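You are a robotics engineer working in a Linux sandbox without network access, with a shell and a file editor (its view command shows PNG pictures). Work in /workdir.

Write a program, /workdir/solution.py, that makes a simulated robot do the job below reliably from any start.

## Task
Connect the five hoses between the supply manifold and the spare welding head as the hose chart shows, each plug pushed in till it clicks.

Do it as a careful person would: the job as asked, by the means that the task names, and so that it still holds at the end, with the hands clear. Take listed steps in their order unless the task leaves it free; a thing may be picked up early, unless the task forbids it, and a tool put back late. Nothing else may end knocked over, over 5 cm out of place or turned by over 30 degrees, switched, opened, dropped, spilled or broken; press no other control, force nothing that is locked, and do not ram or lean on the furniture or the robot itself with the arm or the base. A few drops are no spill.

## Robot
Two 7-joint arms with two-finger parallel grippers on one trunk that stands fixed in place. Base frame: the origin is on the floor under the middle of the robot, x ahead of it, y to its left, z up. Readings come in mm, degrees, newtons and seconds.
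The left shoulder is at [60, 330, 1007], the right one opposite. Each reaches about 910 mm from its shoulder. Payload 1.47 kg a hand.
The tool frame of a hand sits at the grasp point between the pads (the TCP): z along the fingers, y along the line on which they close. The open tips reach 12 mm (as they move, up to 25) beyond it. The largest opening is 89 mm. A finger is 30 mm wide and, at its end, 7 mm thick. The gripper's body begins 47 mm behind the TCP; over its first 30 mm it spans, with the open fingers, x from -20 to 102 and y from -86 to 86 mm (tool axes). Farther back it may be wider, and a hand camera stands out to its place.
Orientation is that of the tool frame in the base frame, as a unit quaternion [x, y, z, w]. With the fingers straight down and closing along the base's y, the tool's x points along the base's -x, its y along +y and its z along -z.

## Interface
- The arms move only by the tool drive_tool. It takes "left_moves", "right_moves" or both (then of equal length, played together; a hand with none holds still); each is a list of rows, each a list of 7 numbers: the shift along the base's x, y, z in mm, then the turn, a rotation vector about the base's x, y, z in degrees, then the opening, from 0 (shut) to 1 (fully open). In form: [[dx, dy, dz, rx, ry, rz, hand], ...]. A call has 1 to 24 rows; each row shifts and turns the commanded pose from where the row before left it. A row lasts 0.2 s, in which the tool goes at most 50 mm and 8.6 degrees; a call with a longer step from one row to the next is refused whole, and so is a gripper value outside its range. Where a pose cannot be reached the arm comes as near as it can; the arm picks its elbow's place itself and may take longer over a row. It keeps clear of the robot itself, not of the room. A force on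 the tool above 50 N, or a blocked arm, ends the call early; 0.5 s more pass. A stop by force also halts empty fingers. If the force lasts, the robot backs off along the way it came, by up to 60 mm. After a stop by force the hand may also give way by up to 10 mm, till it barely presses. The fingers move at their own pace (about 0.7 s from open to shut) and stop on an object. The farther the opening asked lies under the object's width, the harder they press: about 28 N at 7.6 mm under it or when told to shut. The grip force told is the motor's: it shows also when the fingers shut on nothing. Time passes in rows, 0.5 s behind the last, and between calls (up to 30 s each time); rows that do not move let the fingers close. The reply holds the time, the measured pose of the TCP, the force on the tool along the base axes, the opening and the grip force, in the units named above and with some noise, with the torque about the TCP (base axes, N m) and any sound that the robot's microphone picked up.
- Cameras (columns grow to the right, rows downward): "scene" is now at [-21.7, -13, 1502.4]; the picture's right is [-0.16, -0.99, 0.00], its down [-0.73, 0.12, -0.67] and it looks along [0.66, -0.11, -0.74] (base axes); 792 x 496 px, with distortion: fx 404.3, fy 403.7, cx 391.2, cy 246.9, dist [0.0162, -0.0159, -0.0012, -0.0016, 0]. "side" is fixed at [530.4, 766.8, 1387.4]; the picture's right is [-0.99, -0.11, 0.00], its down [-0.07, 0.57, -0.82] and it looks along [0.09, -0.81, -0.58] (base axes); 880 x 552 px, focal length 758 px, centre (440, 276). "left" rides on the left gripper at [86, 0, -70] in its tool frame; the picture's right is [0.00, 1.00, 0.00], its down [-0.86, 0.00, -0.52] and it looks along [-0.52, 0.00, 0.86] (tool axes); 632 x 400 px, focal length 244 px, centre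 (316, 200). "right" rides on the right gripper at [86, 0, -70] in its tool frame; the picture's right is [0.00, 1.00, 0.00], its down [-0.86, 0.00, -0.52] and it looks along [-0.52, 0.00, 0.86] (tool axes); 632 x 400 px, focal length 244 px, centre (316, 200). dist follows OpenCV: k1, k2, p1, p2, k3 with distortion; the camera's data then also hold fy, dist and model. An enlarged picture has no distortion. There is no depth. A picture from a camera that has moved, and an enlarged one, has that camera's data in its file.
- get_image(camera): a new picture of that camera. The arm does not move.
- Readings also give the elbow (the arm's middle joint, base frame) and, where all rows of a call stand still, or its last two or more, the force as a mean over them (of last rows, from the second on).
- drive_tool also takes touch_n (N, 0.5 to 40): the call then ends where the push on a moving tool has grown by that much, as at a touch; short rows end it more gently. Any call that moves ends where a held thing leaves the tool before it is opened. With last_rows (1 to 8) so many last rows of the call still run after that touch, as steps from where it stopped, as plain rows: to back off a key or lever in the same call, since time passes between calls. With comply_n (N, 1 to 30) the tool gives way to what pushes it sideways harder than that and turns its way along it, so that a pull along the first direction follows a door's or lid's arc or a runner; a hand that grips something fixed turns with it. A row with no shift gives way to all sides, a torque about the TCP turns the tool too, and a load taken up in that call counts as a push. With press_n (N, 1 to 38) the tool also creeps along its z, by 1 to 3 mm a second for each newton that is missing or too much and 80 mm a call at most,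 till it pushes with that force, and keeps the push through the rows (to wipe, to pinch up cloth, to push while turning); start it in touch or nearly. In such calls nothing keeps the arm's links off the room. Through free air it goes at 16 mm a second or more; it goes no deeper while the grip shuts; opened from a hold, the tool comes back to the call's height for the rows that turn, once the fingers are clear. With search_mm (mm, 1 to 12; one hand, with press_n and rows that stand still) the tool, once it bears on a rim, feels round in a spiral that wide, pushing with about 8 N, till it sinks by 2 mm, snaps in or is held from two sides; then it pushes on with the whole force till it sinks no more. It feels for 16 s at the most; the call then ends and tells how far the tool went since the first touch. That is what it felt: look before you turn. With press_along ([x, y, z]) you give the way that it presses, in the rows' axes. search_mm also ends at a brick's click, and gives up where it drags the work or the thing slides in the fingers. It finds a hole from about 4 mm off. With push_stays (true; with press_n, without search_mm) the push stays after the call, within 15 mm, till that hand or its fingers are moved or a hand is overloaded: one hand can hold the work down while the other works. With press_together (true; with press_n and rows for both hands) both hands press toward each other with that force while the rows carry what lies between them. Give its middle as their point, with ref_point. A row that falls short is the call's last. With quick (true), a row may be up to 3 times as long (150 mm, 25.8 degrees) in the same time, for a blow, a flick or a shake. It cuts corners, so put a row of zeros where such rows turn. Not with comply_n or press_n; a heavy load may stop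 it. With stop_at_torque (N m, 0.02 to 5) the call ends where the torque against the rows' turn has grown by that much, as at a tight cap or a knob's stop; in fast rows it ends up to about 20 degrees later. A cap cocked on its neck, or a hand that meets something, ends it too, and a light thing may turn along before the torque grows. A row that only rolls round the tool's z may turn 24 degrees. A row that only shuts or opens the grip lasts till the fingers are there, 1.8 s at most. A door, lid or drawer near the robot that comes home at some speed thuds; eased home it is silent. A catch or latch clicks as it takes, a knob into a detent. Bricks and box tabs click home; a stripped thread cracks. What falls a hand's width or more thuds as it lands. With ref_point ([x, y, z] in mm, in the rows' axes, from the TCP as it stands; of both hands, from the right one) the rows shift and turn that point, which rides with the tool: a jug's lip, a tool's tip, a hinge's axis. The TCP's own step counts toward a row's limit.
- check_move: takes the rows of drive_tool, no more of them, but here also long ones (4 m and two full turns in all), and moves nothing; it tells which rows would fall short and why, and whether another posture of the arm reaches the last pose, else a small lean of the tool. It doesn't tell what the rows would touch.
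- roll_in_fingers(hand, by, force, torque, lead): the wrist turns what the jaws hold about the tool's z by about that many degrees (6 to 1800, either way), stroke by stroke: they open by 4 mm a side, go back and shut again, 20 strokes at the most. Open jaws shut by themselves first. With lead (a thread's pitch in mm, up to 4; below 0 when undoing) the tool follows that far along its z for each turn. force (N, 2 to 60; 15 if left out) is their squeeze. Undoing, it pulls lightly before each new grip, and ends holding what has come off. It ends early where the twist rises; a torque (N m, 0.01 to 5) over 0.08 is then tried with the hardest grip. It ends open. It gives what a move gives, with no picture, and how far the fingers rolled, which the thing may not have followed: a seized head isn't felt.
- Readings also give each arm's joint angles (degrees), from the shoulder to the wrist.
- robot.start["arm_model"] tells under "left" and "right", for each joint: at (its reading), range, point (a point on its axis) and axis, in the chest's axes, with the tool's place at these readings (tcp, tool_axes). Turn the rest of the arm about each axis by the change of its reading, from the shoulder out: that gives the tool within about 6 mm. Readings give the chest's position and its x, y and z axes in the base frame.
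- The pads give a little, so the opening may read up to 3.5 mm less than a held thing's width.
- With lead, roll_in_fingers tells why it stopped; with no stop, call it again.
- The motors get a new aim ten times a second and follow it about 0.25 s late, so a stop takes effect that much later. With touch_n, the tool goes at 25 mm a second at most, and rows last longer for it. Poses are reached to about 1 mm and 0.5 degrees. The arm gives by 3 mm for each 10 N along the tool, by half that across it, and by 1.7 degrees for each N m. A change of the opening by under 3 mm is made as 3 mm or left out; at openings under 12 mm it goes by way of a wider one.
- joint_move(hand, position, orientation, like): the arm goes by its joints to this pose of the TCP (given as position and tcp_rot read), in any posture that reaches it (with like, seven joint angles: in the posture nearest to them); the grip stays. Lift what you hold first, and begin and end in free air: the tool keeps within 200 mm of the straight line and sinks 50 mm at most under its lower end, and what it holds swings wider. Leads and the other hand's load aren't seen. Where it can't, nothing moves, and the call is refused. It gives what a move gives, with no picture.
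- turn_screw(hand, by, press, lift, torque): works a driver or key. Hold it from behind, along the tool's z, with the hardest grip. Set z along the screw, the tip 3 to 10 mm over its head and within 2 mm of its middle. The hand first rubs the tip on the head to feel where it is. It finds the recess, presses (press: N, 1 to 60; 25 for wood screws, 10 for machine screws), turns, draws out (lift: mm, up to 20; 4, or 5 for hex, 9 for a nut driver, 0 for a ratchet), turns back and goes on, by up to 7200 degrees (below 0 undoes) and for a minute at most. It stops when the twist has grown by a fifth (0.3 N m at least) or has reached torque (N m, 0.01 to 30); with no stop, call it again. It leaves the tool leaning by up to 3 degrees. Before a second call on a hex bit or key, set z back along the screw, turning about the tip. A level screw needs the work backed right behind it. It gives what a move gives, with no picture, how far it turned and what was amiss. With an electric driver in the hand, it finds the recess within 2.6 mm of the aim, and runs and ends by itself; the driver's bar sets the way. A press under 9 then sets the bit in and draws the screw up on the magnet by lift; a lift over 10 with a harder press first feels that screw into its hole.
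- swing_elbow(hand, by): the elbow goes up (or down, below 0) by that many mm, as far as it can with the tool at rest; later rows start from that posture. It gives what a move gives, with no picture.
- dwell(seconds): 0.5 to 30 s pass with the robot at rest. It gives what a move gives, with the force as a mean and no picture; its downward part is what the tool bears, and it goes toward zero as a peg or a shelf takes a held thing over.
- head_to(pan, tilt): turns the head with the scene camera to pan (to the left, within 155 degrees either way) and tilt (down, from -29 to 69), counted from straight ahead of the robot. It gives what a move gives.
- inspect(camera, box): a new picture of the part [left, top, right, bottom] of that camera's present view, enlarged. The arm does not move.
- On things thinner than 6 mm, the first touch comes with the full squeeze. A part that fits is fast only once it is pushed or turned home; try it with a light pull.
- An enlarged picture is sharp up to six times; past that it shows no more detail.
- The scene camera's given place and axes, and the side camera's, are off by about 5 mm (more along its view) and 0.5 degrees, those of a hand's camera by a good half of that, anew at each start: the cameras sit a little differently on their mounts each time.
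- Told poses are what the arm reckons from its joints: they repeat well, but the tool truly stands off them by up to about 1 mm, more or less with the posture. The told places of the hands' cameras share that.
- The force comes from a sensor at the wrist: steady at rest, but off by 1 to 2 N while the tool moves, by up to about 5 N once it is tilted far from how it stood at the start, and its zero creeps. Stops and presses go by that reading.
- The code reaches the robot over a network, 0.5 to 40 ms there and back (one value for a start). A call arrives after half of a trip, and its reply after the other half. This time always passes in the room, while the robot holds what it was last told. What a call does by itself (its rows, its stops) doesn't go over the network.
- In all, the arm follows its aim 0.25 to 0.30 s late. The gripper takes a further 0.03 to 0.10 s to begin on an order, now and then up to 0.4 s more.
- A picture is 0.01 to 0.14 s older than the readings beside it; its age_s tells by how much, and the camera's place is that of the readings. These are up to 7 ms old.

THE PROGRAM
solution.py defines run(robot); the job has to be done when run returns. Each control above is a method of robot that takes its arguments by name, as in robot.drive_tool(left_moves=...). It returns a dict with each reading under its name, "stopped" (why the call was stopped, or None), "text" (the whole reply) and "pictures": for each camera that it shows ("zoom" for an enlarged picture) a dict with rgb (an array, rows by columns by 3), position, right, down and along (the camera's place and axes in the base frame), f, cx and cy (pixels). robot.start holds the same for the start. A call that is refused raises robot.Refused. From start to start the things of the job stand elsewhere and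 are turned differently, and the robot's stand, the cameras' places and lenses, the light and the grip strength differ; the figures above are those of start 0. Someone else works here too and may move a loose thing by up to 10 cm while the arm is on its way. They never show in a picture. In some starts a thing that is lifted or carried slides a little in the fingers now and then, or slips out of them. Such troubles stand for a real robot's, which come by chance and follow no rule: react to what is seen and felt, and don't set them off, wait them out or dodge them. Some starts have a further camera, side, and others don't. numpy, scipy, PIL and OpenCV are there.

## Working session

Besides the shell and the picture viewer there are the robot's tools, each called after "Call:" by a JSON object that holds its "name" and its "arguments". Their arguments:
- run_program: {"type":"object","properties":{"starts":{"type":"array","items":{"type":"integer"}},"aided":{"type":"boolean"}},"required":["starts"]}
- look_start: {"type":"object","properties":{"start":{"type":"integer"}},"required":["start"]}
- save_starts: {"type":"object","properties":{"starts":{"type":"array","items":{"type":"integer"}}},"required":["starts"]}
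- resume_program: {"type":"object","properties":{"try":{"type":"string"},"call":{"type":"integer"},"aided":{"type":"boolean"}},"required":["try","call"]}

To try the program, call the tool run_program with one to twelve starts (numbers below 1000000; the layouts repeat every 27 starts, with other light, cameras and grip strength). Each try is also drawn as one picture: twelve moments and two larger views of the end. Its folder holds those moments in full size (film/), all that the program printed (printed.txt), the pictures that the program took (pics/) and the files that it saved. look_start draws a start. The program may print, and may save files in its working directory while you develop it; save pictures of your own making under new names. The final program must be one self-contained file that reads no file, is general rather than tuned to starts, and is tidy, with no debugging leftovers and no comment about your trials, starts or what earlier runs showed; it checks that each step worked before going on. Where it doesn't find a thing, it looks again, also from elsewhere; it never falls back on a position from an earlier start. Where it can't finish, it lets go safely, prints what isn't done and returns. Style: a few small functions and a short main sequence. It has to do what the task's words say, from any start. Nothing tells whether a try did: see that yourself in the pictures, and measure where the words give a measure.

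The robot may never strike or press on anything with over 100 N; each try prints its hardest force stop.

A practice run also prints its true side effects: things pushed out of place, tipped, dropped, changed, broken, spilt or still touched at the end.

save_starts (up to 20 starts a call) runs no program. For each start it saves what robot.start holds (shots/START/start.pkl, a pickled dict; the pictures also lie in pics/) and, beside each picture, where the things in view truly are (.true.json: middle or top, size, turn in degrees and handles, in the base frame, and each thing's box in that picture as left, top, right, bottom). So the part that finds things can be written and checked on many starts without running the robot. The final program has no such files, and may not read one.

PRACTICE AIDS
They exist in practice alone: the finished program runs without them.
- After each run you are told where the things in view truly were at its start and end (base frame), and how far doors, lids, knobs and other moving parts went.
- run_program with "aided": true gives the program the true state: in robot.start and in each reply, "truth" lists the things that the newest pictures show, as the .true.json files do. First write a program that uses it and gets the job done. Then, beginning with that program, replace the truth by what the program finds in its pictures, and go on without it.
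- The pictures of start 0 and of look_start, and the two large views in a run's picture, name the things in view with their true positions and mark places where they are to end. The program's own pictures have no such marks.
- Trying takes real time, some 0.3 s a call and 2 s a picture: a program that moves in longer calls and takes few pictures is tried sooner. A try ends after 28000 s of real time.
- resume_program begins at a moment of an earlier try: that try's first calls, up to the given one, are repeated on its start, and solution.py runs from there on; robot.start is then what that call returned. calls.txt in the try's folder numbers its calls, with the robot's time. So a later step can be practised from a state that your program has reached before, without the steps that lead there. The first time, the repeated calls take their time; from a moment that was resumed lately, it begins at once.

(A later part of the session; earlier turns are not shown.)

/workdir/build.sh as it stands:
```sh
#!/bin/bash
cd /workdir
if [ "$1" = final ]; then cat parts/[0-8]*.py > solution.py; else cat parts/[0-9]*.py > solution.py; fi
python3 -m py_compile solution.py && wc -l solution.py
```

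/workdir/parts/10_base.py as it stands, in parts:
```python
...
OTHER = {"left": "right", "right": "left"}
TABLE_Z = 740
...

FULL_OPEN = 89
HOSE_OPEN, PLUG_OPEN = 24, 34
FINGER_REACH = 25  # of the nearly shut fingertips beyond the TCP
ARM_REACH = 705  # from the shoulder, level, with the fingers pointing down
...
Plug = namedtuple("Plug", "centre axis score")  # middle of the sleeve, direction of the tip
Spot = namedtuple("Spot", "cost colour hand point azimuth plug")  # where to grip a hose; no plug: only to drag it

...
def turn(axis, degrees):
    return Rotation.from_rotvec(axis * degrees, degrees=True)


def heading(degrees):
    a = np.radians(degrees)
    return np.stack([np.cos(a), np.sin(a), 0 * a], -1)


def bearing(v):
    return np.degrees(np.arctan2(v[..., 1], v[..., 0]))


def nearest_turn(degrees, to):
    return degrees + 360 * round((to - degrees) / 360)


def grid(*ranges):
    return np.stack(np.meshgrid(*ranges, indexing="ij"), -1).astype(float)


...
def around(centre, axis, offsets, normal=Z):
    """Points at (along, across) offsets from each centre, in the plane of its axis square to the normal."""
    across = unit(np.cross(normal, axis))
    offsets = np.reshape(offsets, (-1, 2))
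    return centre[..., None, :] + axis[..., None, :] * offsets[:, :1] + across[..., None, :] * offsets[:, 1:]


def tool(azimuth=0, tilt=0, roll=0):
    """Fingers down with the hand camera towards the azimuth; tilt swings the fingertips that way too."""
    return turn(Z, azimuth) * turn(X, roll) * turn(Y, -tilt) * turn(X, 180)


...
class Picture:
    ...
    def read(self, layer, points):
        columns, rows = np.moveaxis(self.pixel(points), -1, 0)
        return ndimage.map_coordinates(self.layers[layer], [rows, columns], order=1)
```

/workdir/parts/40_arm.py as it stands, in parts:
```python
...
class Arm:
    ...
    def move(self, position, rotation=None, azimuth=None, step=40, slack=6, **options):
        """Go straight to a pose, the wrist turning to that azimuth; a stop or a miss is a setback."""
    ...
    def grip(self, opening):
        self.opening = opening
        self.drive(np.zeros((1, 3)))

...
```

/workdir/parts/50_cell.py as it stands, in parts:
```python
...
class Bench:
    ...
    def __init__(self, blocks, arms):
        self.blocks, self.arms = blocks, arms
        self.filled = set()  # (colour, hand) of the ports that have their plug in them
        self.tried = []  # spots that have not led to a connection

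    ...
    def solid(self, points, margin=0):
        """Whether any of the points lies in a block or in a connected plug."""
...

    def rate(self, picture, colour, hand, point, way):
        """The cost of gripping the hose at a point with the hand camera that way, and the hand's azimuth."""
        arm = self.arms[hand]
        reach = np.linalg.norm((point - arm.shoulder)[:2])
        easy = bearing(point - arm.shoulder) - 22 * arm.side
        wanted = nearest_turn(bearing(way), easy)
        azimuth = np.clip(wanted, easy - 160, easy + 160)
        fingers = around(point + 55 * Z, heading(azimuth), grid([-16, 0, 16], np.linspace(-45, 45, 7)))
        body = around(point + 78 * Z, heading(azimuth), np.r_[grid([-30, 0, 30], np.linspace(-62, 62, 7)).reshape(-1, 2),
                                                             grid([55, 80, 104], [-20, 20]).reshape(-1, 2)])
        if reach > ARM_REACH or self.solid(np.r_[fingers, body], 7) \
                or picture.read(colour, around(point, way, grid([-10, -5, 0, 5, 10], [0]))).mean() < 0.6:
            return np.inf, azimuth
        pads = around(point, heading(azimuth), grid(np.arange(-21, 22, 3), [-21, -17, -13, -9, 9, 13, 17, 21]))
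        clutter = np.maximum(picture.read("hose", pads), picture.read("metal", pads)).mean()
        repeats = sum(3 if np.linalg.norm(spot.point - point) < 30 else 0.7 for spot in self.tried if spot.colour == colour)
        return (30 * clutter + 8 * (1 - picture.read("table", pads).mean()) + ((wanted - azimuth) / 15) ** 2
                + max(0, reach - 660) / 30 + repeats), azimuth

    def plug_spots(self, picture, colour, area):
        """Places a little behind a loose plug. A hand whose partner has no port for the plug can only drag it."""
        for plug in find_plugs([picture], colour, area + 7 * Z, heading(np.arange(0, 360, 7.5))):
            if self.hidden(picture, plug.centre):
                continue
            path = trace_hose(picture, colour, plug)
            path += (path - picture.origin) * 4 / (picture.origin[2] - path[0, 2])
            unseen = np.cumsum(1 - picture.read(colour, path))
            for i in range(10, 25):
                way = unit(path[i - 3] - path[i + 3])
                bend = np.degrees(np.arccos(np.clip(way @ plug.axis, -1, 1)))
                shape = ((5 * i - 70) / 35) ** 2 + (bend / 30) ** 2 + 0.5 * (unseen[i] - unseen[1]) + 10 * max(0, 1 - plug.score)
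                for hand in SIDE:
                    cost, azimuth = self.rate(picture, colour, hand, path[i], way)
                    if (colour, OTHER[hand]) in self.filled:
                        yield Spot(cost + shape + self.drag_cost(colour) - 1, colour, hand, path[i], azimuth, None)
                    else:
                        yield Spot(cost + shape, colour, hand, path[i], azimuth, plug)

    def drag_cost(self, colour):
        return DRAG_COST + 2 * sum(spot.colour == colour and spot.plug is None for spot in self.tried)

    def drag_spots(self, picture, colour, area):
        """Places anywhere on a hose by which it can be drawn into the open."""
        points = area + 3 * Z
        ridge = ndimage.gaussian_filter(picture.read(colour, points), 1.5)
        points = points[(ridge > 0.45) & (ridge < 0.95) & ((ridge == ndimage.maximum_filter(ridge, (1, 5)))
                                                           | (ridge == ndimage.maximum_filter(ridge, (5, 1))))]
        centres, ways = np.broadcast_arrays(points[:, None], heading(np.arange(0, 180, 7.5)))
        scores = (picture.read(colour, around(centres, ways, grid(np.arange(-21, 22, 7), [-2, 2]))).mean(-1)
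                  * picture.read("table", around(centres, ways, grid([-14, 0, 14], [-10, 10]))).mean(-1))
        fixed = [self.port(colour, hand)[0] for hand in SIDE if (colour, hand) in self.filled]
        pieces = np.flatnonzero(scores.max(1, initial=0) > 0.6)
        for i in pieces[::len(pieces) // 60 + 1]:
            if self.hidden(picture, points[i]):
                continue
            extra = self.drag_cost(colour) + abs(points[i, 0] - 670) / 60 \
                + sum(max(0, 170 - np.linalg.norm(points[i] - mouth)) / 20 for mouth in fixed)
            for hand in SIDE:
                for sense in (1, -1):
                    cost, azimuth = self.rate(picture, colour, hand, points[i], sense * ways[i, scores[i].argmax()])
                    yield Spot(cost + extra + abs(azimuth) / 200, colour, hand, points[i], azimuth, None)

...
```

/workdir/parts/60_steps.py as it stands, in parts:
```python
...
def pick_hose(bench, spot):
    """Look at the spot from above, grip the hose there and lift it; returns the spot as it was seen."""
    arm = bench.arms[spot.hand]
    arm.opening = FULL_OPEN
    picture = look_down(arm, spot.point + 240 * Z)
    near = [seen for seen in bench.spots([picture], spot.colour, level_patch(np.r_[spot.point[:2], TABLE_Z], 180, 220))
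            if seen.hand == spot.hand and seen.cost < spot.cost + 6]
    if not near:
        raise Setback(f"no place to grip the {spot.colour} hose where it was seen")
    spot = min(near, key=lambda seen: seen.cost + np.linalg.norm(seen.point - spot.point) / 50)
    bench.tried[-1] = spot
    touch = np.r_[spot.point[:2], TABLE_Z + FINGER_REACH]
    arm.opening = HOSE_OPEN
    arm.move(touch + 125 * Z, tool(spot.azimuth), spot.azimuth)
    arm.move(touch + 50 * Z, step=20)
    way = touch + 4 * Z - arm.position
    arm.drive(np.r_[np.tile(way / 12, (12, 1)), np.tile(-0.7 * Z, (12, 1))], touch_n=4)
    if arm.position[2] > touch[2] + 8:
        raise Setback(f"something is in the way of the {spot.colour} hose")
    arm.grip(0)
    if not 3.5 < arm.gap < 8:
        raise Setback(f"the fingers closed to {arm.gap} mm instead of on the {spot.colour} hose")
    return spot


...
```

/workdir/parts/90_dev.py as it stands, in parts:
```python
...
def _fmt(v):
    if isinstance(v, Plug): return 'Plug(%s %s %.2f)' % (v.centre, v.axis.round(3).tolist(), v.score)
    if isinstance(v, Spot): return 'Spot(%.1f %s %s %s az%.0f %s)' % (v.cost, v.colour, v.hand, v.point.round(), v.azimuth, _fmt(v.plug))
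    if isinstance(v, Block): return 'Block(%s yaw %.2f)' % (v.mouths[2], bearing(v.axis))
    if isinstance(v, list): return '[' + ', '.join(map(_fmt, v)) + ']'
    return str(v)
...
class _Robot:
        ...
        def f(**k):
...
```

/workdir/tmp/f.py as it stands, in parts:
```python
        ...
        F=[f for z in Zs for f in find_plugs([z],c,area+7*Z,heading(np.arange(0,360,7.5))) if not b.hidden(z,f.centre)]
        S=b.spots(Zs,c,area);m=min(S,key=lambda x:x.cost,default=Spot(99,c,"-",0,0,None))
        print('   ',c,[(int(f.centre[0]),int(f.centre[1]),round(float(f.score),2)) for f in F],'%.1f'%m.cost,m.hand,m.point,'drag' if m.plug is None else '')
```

View /workdir/tmp/a.png

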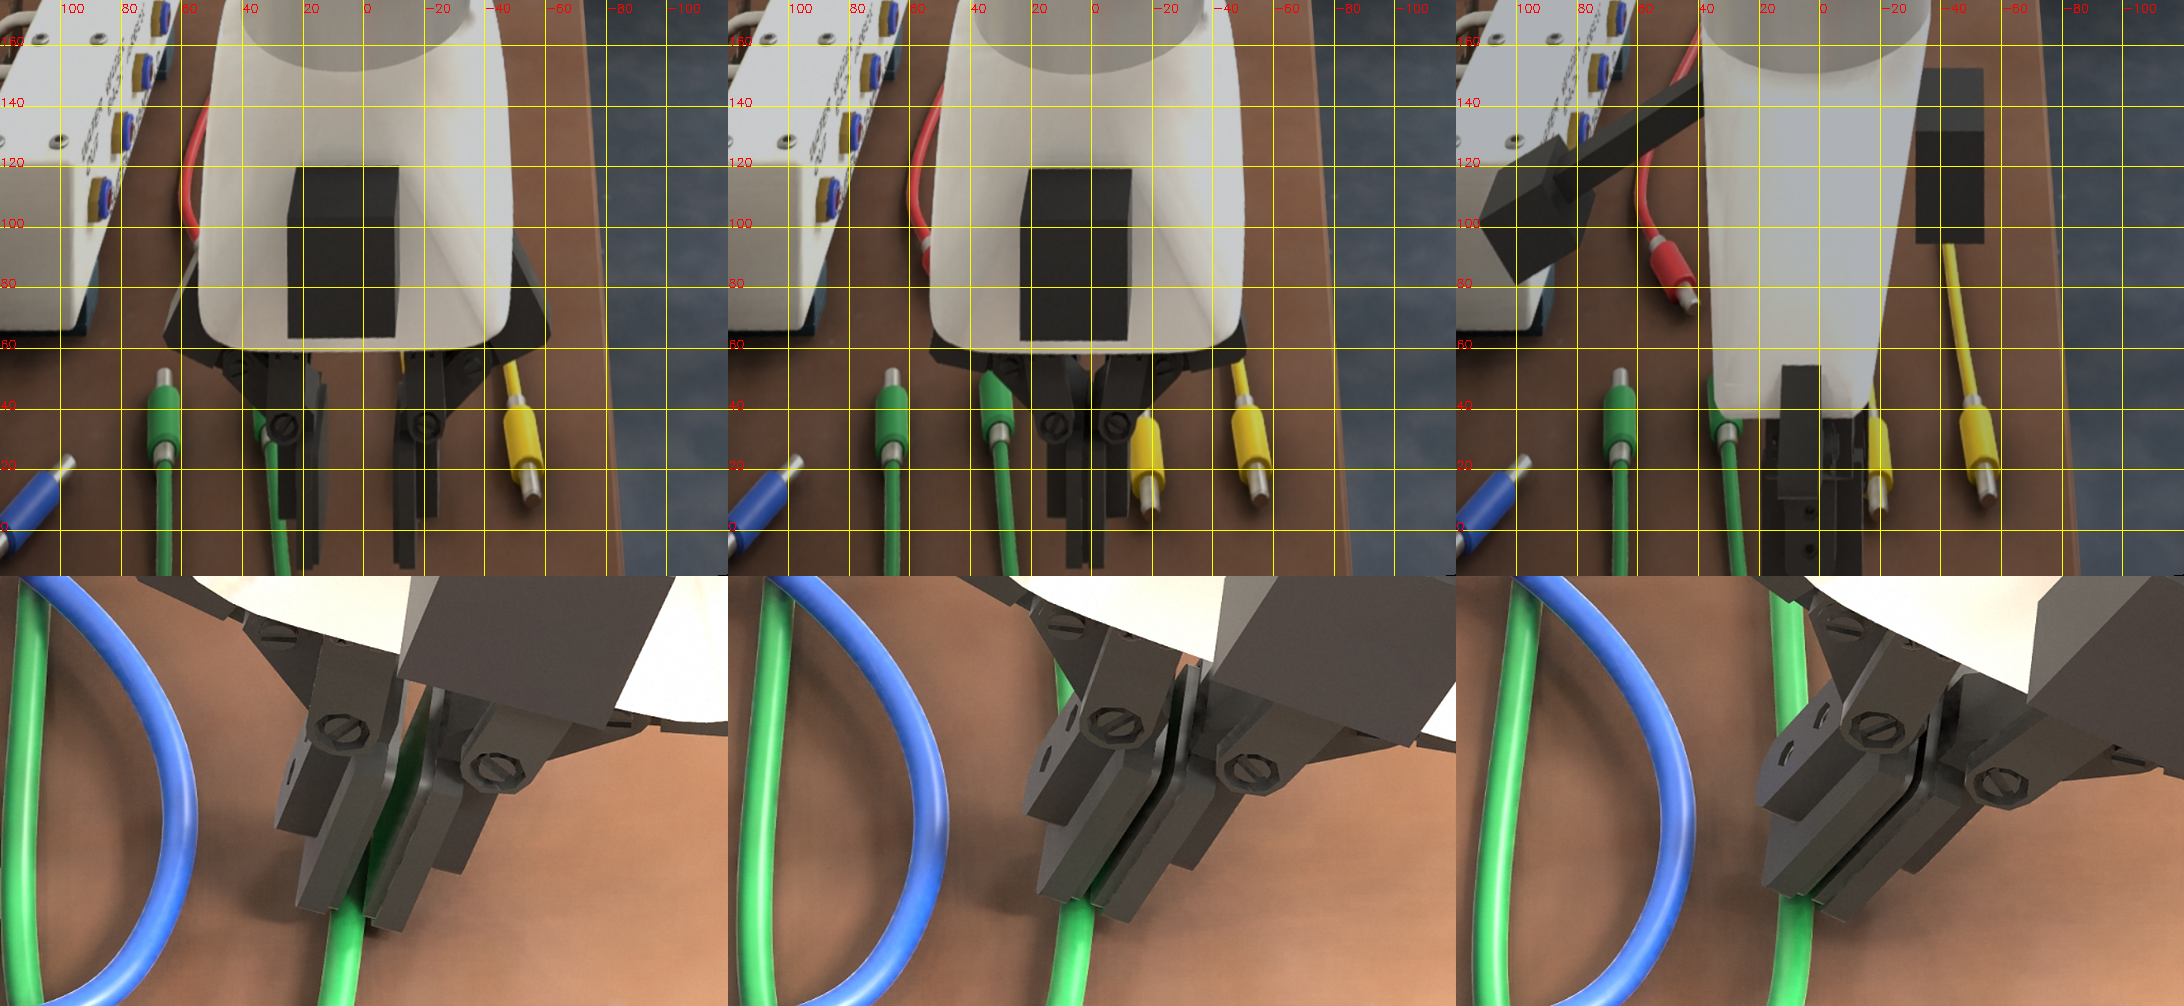

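```bash
cd /workdir && python3 - <<'E'
import re
def sub(f,a,b):
    s=open(f).read(); assert s.count(a)==1,(f,a,s.count(a)); open(f,'w').write(s.replace(a,b))
sub('parts/10_base.py','''FULL_OPEN = 89
''','''# Grids of points on the fingers, the knuckles and the camera of a hand, from its fingertips, in the tool's axes.
HAND_OUTLINE = [([-16, 0, 16], range(-45, 46, 15), [-50]), ([-25, 0, 34], range(-63, 64, 21), [-65, -90]),
                ([55, 80, 108], [-20, 20], [-80])]

FULL_OPEN = 89
''')
sub('parts/10_base.py','''Spot = namedtuple("Spot", "cost colour hand point azimuth plug")  # where to grip a hose; no plug: only to drag it''',
'''Spot = namedtuple("Spot", "cost colour hand point azimuth rotation plug")  # a grip on a hose; without a plug, to drag it''')
s=open('parts/50_cell.py').read()
a=s.index('    def rate(');b=s.index('    def plug_spots')
s=s[:a]+'''    def rate(self, picture, colour, hand, point, way):
        """The spot for gripping the hose at a point with the hand camera that way; near a block the hand leans back."""
        arm = self.arms[hand]
        reach = np.linalg.norm((point - arm.shoulder)[:2])
        easy = bearing(point - arm.shoulder) - 22 * arm.side
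        wanted = nearest_turn(bearing(way), easy)
        azimuth = np.clip(wanted, easy - 160, easy + 160)
        for lean in (0, 8, 15):
            rotation = turn(Y, -lean) * tool(azimuth)
            if not self.solid(point + rotation.apply(self.outline), 5):
                break
        else:
            lean = np.inf
        on_hose = picture.read(colour, around(point, way, grid([-10, -5, 0, 5, 10], [0]))).mean() > 0.6
        pads = around(point, heading(azimuth), grid(np.arange(-21, 22, 3), [-21, -17, -13, -9, 9, 13, 17, 21]))
        clutter = np.maximum(picture.read("hose", pads), picture.read("metal", pads)).mean()
        repeats = sum(3 if np.linalg.norm(spot.point - point) < 30 else 0.7 for spot in self.tried if spot.colour == colour)
        cost = (30 * clutter + 8 * (1 - picture.read("table", pads).mean()) + ((wanted - azimuth) / 15) ** 2
                + max(0, reach - 660) / 30 + (lean / 10) ** 2 + repeats)
        return Spot(cost if on_hose and reach < ARM_REACH else np.inf, colour, hand, point, azimuth, rotation, None)

'''+s[b:]
open('parts/50_cell.py','w').write(s)
sub('parts/50_cell.py','''                    cost, azimuth = self.rate(picture, colour, hand, path[i], way)
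                    if (colour, OTHER[hand]) in self.filled:
                        yield Spot(cost + shape + self.drag_cost(colour) - 1, colour, hand, path[i], azimuth, None)
                    else:
                        yield Spot(cost + shape, colour, hand, path[i], azimuth, plug)''','''                    spot = self.rate(picture, colour, hand, path[i], way)
                    if (colour, OTHER[hand]) in self.filled:
                        yield spot._replace(cost=spot.cost + shape + self.drag_cost(colour) - 1)
                    else:
                        yield spot._replace(cost=spot.cost + shape, plug=plug)''')
sub('parts/50_cell.py','''                    cost, azimuth = self.rate(picture, colour, hand, points[i], sense * ways[i, scores[i].argmax()])
                    yield Spot(cost + extra + abs(azimuth) / 200, colour, hand, points[i], azimuth, None)''','''                    spot = self.rate(picture, colour, hand, points[i], sense * ways[i, scores[i].argmax()])
                    yield spot._replace(cost=spot.cost + extra + abs(spot.azimuth) / 200)''')
sub('parts/50_cell.py','''grid(np.arange(-21, 22, 7), [-2, 2])''','''grid(np.arange(-12, 13, 4), [-2, 2])''')
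sub('parts/50_cell.py','''grid([-14, 0, 14], [-10, 10])''','''grid([-10, 0, 10], [-11, 11])''')
sub('parts/50_cell.py','''        self.filled = set()''','''        self.outline = np.concatenate([grid(*part).reshape(-1, 3) for part in HAND_OUTLINE])
        self.filled = set()''')
sub('parts/60_steps.py','''    touch = np.r_[spot.point[:2], TABLE_Z + FINGER_REACH]
    arm.opening = HOSE_OPEN
    arm.move(touch + 125 * Z, tool(spot.azimuth), spot.azimuth)
    arm.move(touch + 50 * Z, step=20)
''','''    width, closing, fingers = spot.rotation.apply(np.eye(3))
    touch = np.r_[spot.point[:2], TABLE_Z + 15 * abs(width[2]) + 19 * abs(closing[2])] - FINGER_REACH * fingers
    arm.opening = HOSE_OPEN
    arm.move(touch - 125 * fingers, spot.rotation, spot.azimuth)
    arm.move(touch - 50 * fingers, step=20)
''')
sub('parts/60_steps.py','''    arm.grip(0)
    if not 3.5 < arm.gap < 8:''','''    arm.move(arm.position - 9 * abs(closing[2]) * Z)  # the lower finger of a leaning hand rises as it shuts
    arm.grip(0)
    if not 3.5 < arm.gap < 8:''')
sub('parts/90_dev.py',"'Spot(%.1f %s %s %s az%.0f %s)' % (v.cost, v.colour, v.hand, v.point.round(), v.azimuth, _fmt(v.plug))","'Spot(%.1f %s %s %s az%.0f lean%.0f %s)' % (v.cost, v.colour, v.hand, v.point.round(), v.azimuth, np.degrees(np.arcsin(v.rotation.apply(Z)[0])), _fmt(v.plug))")
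sub('tmp/f.py','Spot(99,c,"-",0,0,None)','Spot(99,c,"-",0,0,tool(),None)')
sub('tmp/f.py',"m.point,'drag'","m.point,round(m.azimuth),round(np.degrees(np.arcsin(m.rotation.apply(Z)[0]))),'drag'")
E
time python3 tmp/f.py | grep -v array
```

```text
    blue [(742, 16, 1.05), (786, 22, 1.05), (742, 16, 1.05), (788, 22, 0.98)] 6.8 left [644. 210. 743.] -68 0 drag
    red [(594, 18, 1.05), (640, 10, 1.05), (596, 18, 1.05), (642, 12, 1.05)] 0.0 right [629.  -78.9 743. ] 80 0 
    green [(656, 108, 1.05), (694, 82, 1.05)] 7.2 left [674. 298. 743.] 90 8 drag
    yellow [(656, -100, 1.05), (692, -102, 1.05)] 0.0 right [ 654.  -192.8  743. ] 86 0 
    white [(614, -440, 1.05), (592, -394, 1.04)] 3.5 right [ 680.  -348.5  743. ] -140 0 
    blue [(764, 34, 1.05), (808, 20, 0.88), (804, 20, 0.87), (760, 36, 0.85)] 6.8 left [660. 178. 743.] 120 0 drag
    red [(688, -40, 1.05), (648, -64, 0.75), (684, -38, 1.05), (646, -64, 1.05)] 3.1 right [ 682.8 -144.   743. ] 93 15 
    green [(550, 146, 1.05), (596, 152, 1.05)] 0.0 left [587.2 244.5 743. ] -82 0 
    yellow [(678, 48, 1.05), (632, 48, 1.05), (678, 44, 0.76)] 7.0 left [632.  10. 743.] 82 0 drag
    white [(586, -410, 1.05), (610, -450, 1.05)] 0.3 right [ 675.9 -406.8  743. ] -145 0 
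    blue [(700, 66, 1.05), (740, 40, 0.91), (738, 40, 0.72)] 7.4 left [652.  10. 743.] 0 8 drag
    red [(632, -80, 1.05), (676, -64, 1.05)] 0.2 right [ 661.7 -163.5  743. ] 100 0 
    green [(614, 32, 0.95), (612, 30, 0.82)] 0.6 left [655.1 105.3 743. ] -117 0 
    yellow [(538, -20, 1.05), (582, -38, 0.96), (538, -18, 1.05), (578, -40, 1.05)] 0.0 right [ 543.1 -124.5  743. ] 65 0 
    white [(584, -404, 1.05), (594, -450, 1.05)] 3.1 right [ 691.1 -378.3  743. ] 178 0 
    blue [(608, 114, 1.05), (670, 132, 1.05)] 0.0 left [641.5 219.3 743. ] -73 0 
    red [(566, 34, 1.05), (608, 16, 1.05), (608, 16, 1.05)] 0.0 left [529.2 -49.1 743. ] 66 0 
    green [(508, 192, 1.05), (604, 184, 1.04)] 0.0 left [533.7 282.7 743. ] -102 0 
    yellow [(674, -40, 1.05), (708, -10, 1.05), (708, -10, 1.05), (674, -40, 1.05)] 6.6 right [ 652. -220.  743.] 68 0 drag
    white [(542, -426, 1.05), (554, -382, 1.05)] 0.0 right [ 647.2 -404.6  743. ] 166 0 
    blue [(644, 154, 1.05), (688, 142, 1.05)] 0.2 left [660.3 245.8 743. ] -90 0 
    red [(544, 28, 1.05), (588, 16, 1.05), (588, 16, 1.05), (544, 28, 0.95)] 0.0 left [567.3 -73.2 743. ] 75 0 
    green [(544, 196, 1.05), (586, 178, 1.05)] 0.0 left [624.6 264.4 743. ] -113 0 
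    yellow [(698, 56, 1.05), (654, 54, 1.05)] 0.0 right [654.4 -43.1 743. ] 87 0 
    white [(636, -458, 1.05), (618, -416, 1.05)] 0.6 right [ 709.6 -427.9  743. ] -147 0 
    blue [(634, 126, 1.05), (694, 176, 1.05)] 3.3 left [651. 232. 743.] -48 8 
    red [(700, -86, 1.05), (660, -110, 1.05)] 10.0 right [ 752. -342.  743.] -90 0 drag
    green [(516, 82, 1.05), (574, 68, 1.05)] 0.0 left [550.6 169.2 743. ] -110 0 
    yellow [(620, 36, 1.05), (666, 44, 1.05), (620, 36, 0.9)] 1.7 right [633.3 -34.5 743. ] 78 0 
    white [(588, -390, 1.05), (590, -436, 1.05), (600, -390, 0.73)] 0.1 right [ 683.5 -386.3  743. ] 177 0 
    blue [(696, 196, 0.9), (682, 208, 0.87)] 9.0 left [683.4 306.5 743. ] -89 15 
    red [(698, -66, 0.92), (658, -92, 1.05), (698, -66, 1.05)] 10.2 right [ 674. -116.  743.] -60 15 drag
    green [(562, 192, 1.05), (588, 180, 1.05)] 3.0 left [611.7 250.3 743. ] -113 0 
    yellow [(544, -94, 1.05), (584, -72, 1.04)] 0.0 right [ 580.9 -180.5  743. ] 113 0 
    white [(552, -434, 1.04), (548, -390, 1.03), (536, -390, 0.81)] 1.6 right [ 646.1 -370.4  743. ] 178 0 
    blue [(616, 180, 1.05), (662, 186, 1.05)] 0.0 left [599.7 271.1 743. ] -77 0 
    red [(684, 52, 1.05), (638, 48, 1.04), (638, 46, 0.78)] 1.3 right [636.1 -63.4 743. ] 105 0 
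    green [(524, 56, 1.05), (570, 62, 1.05)] 0.0 left [558.8 153.7 743. ] -80 0 
    yellow [(656, -38, 1.04), (694, -12, 1.04), (660, -38, 1.05), (698, -14, 1.01)] 8.8 right [ 676. -234.  743.] 82 15 drag
    white [(562, -380, 1.05), (582, -422, 1.04)] 2.1 right [ 651.9 -395.8  743. ] -144 0 
real	0m16.480s
user	0m16.517s
sys	0m0.128s
```

```bash
cd /workdir && ./build.sh && echo "MAX_TRIES = 4" >> solution.py
```

```text
785 solution.py
```

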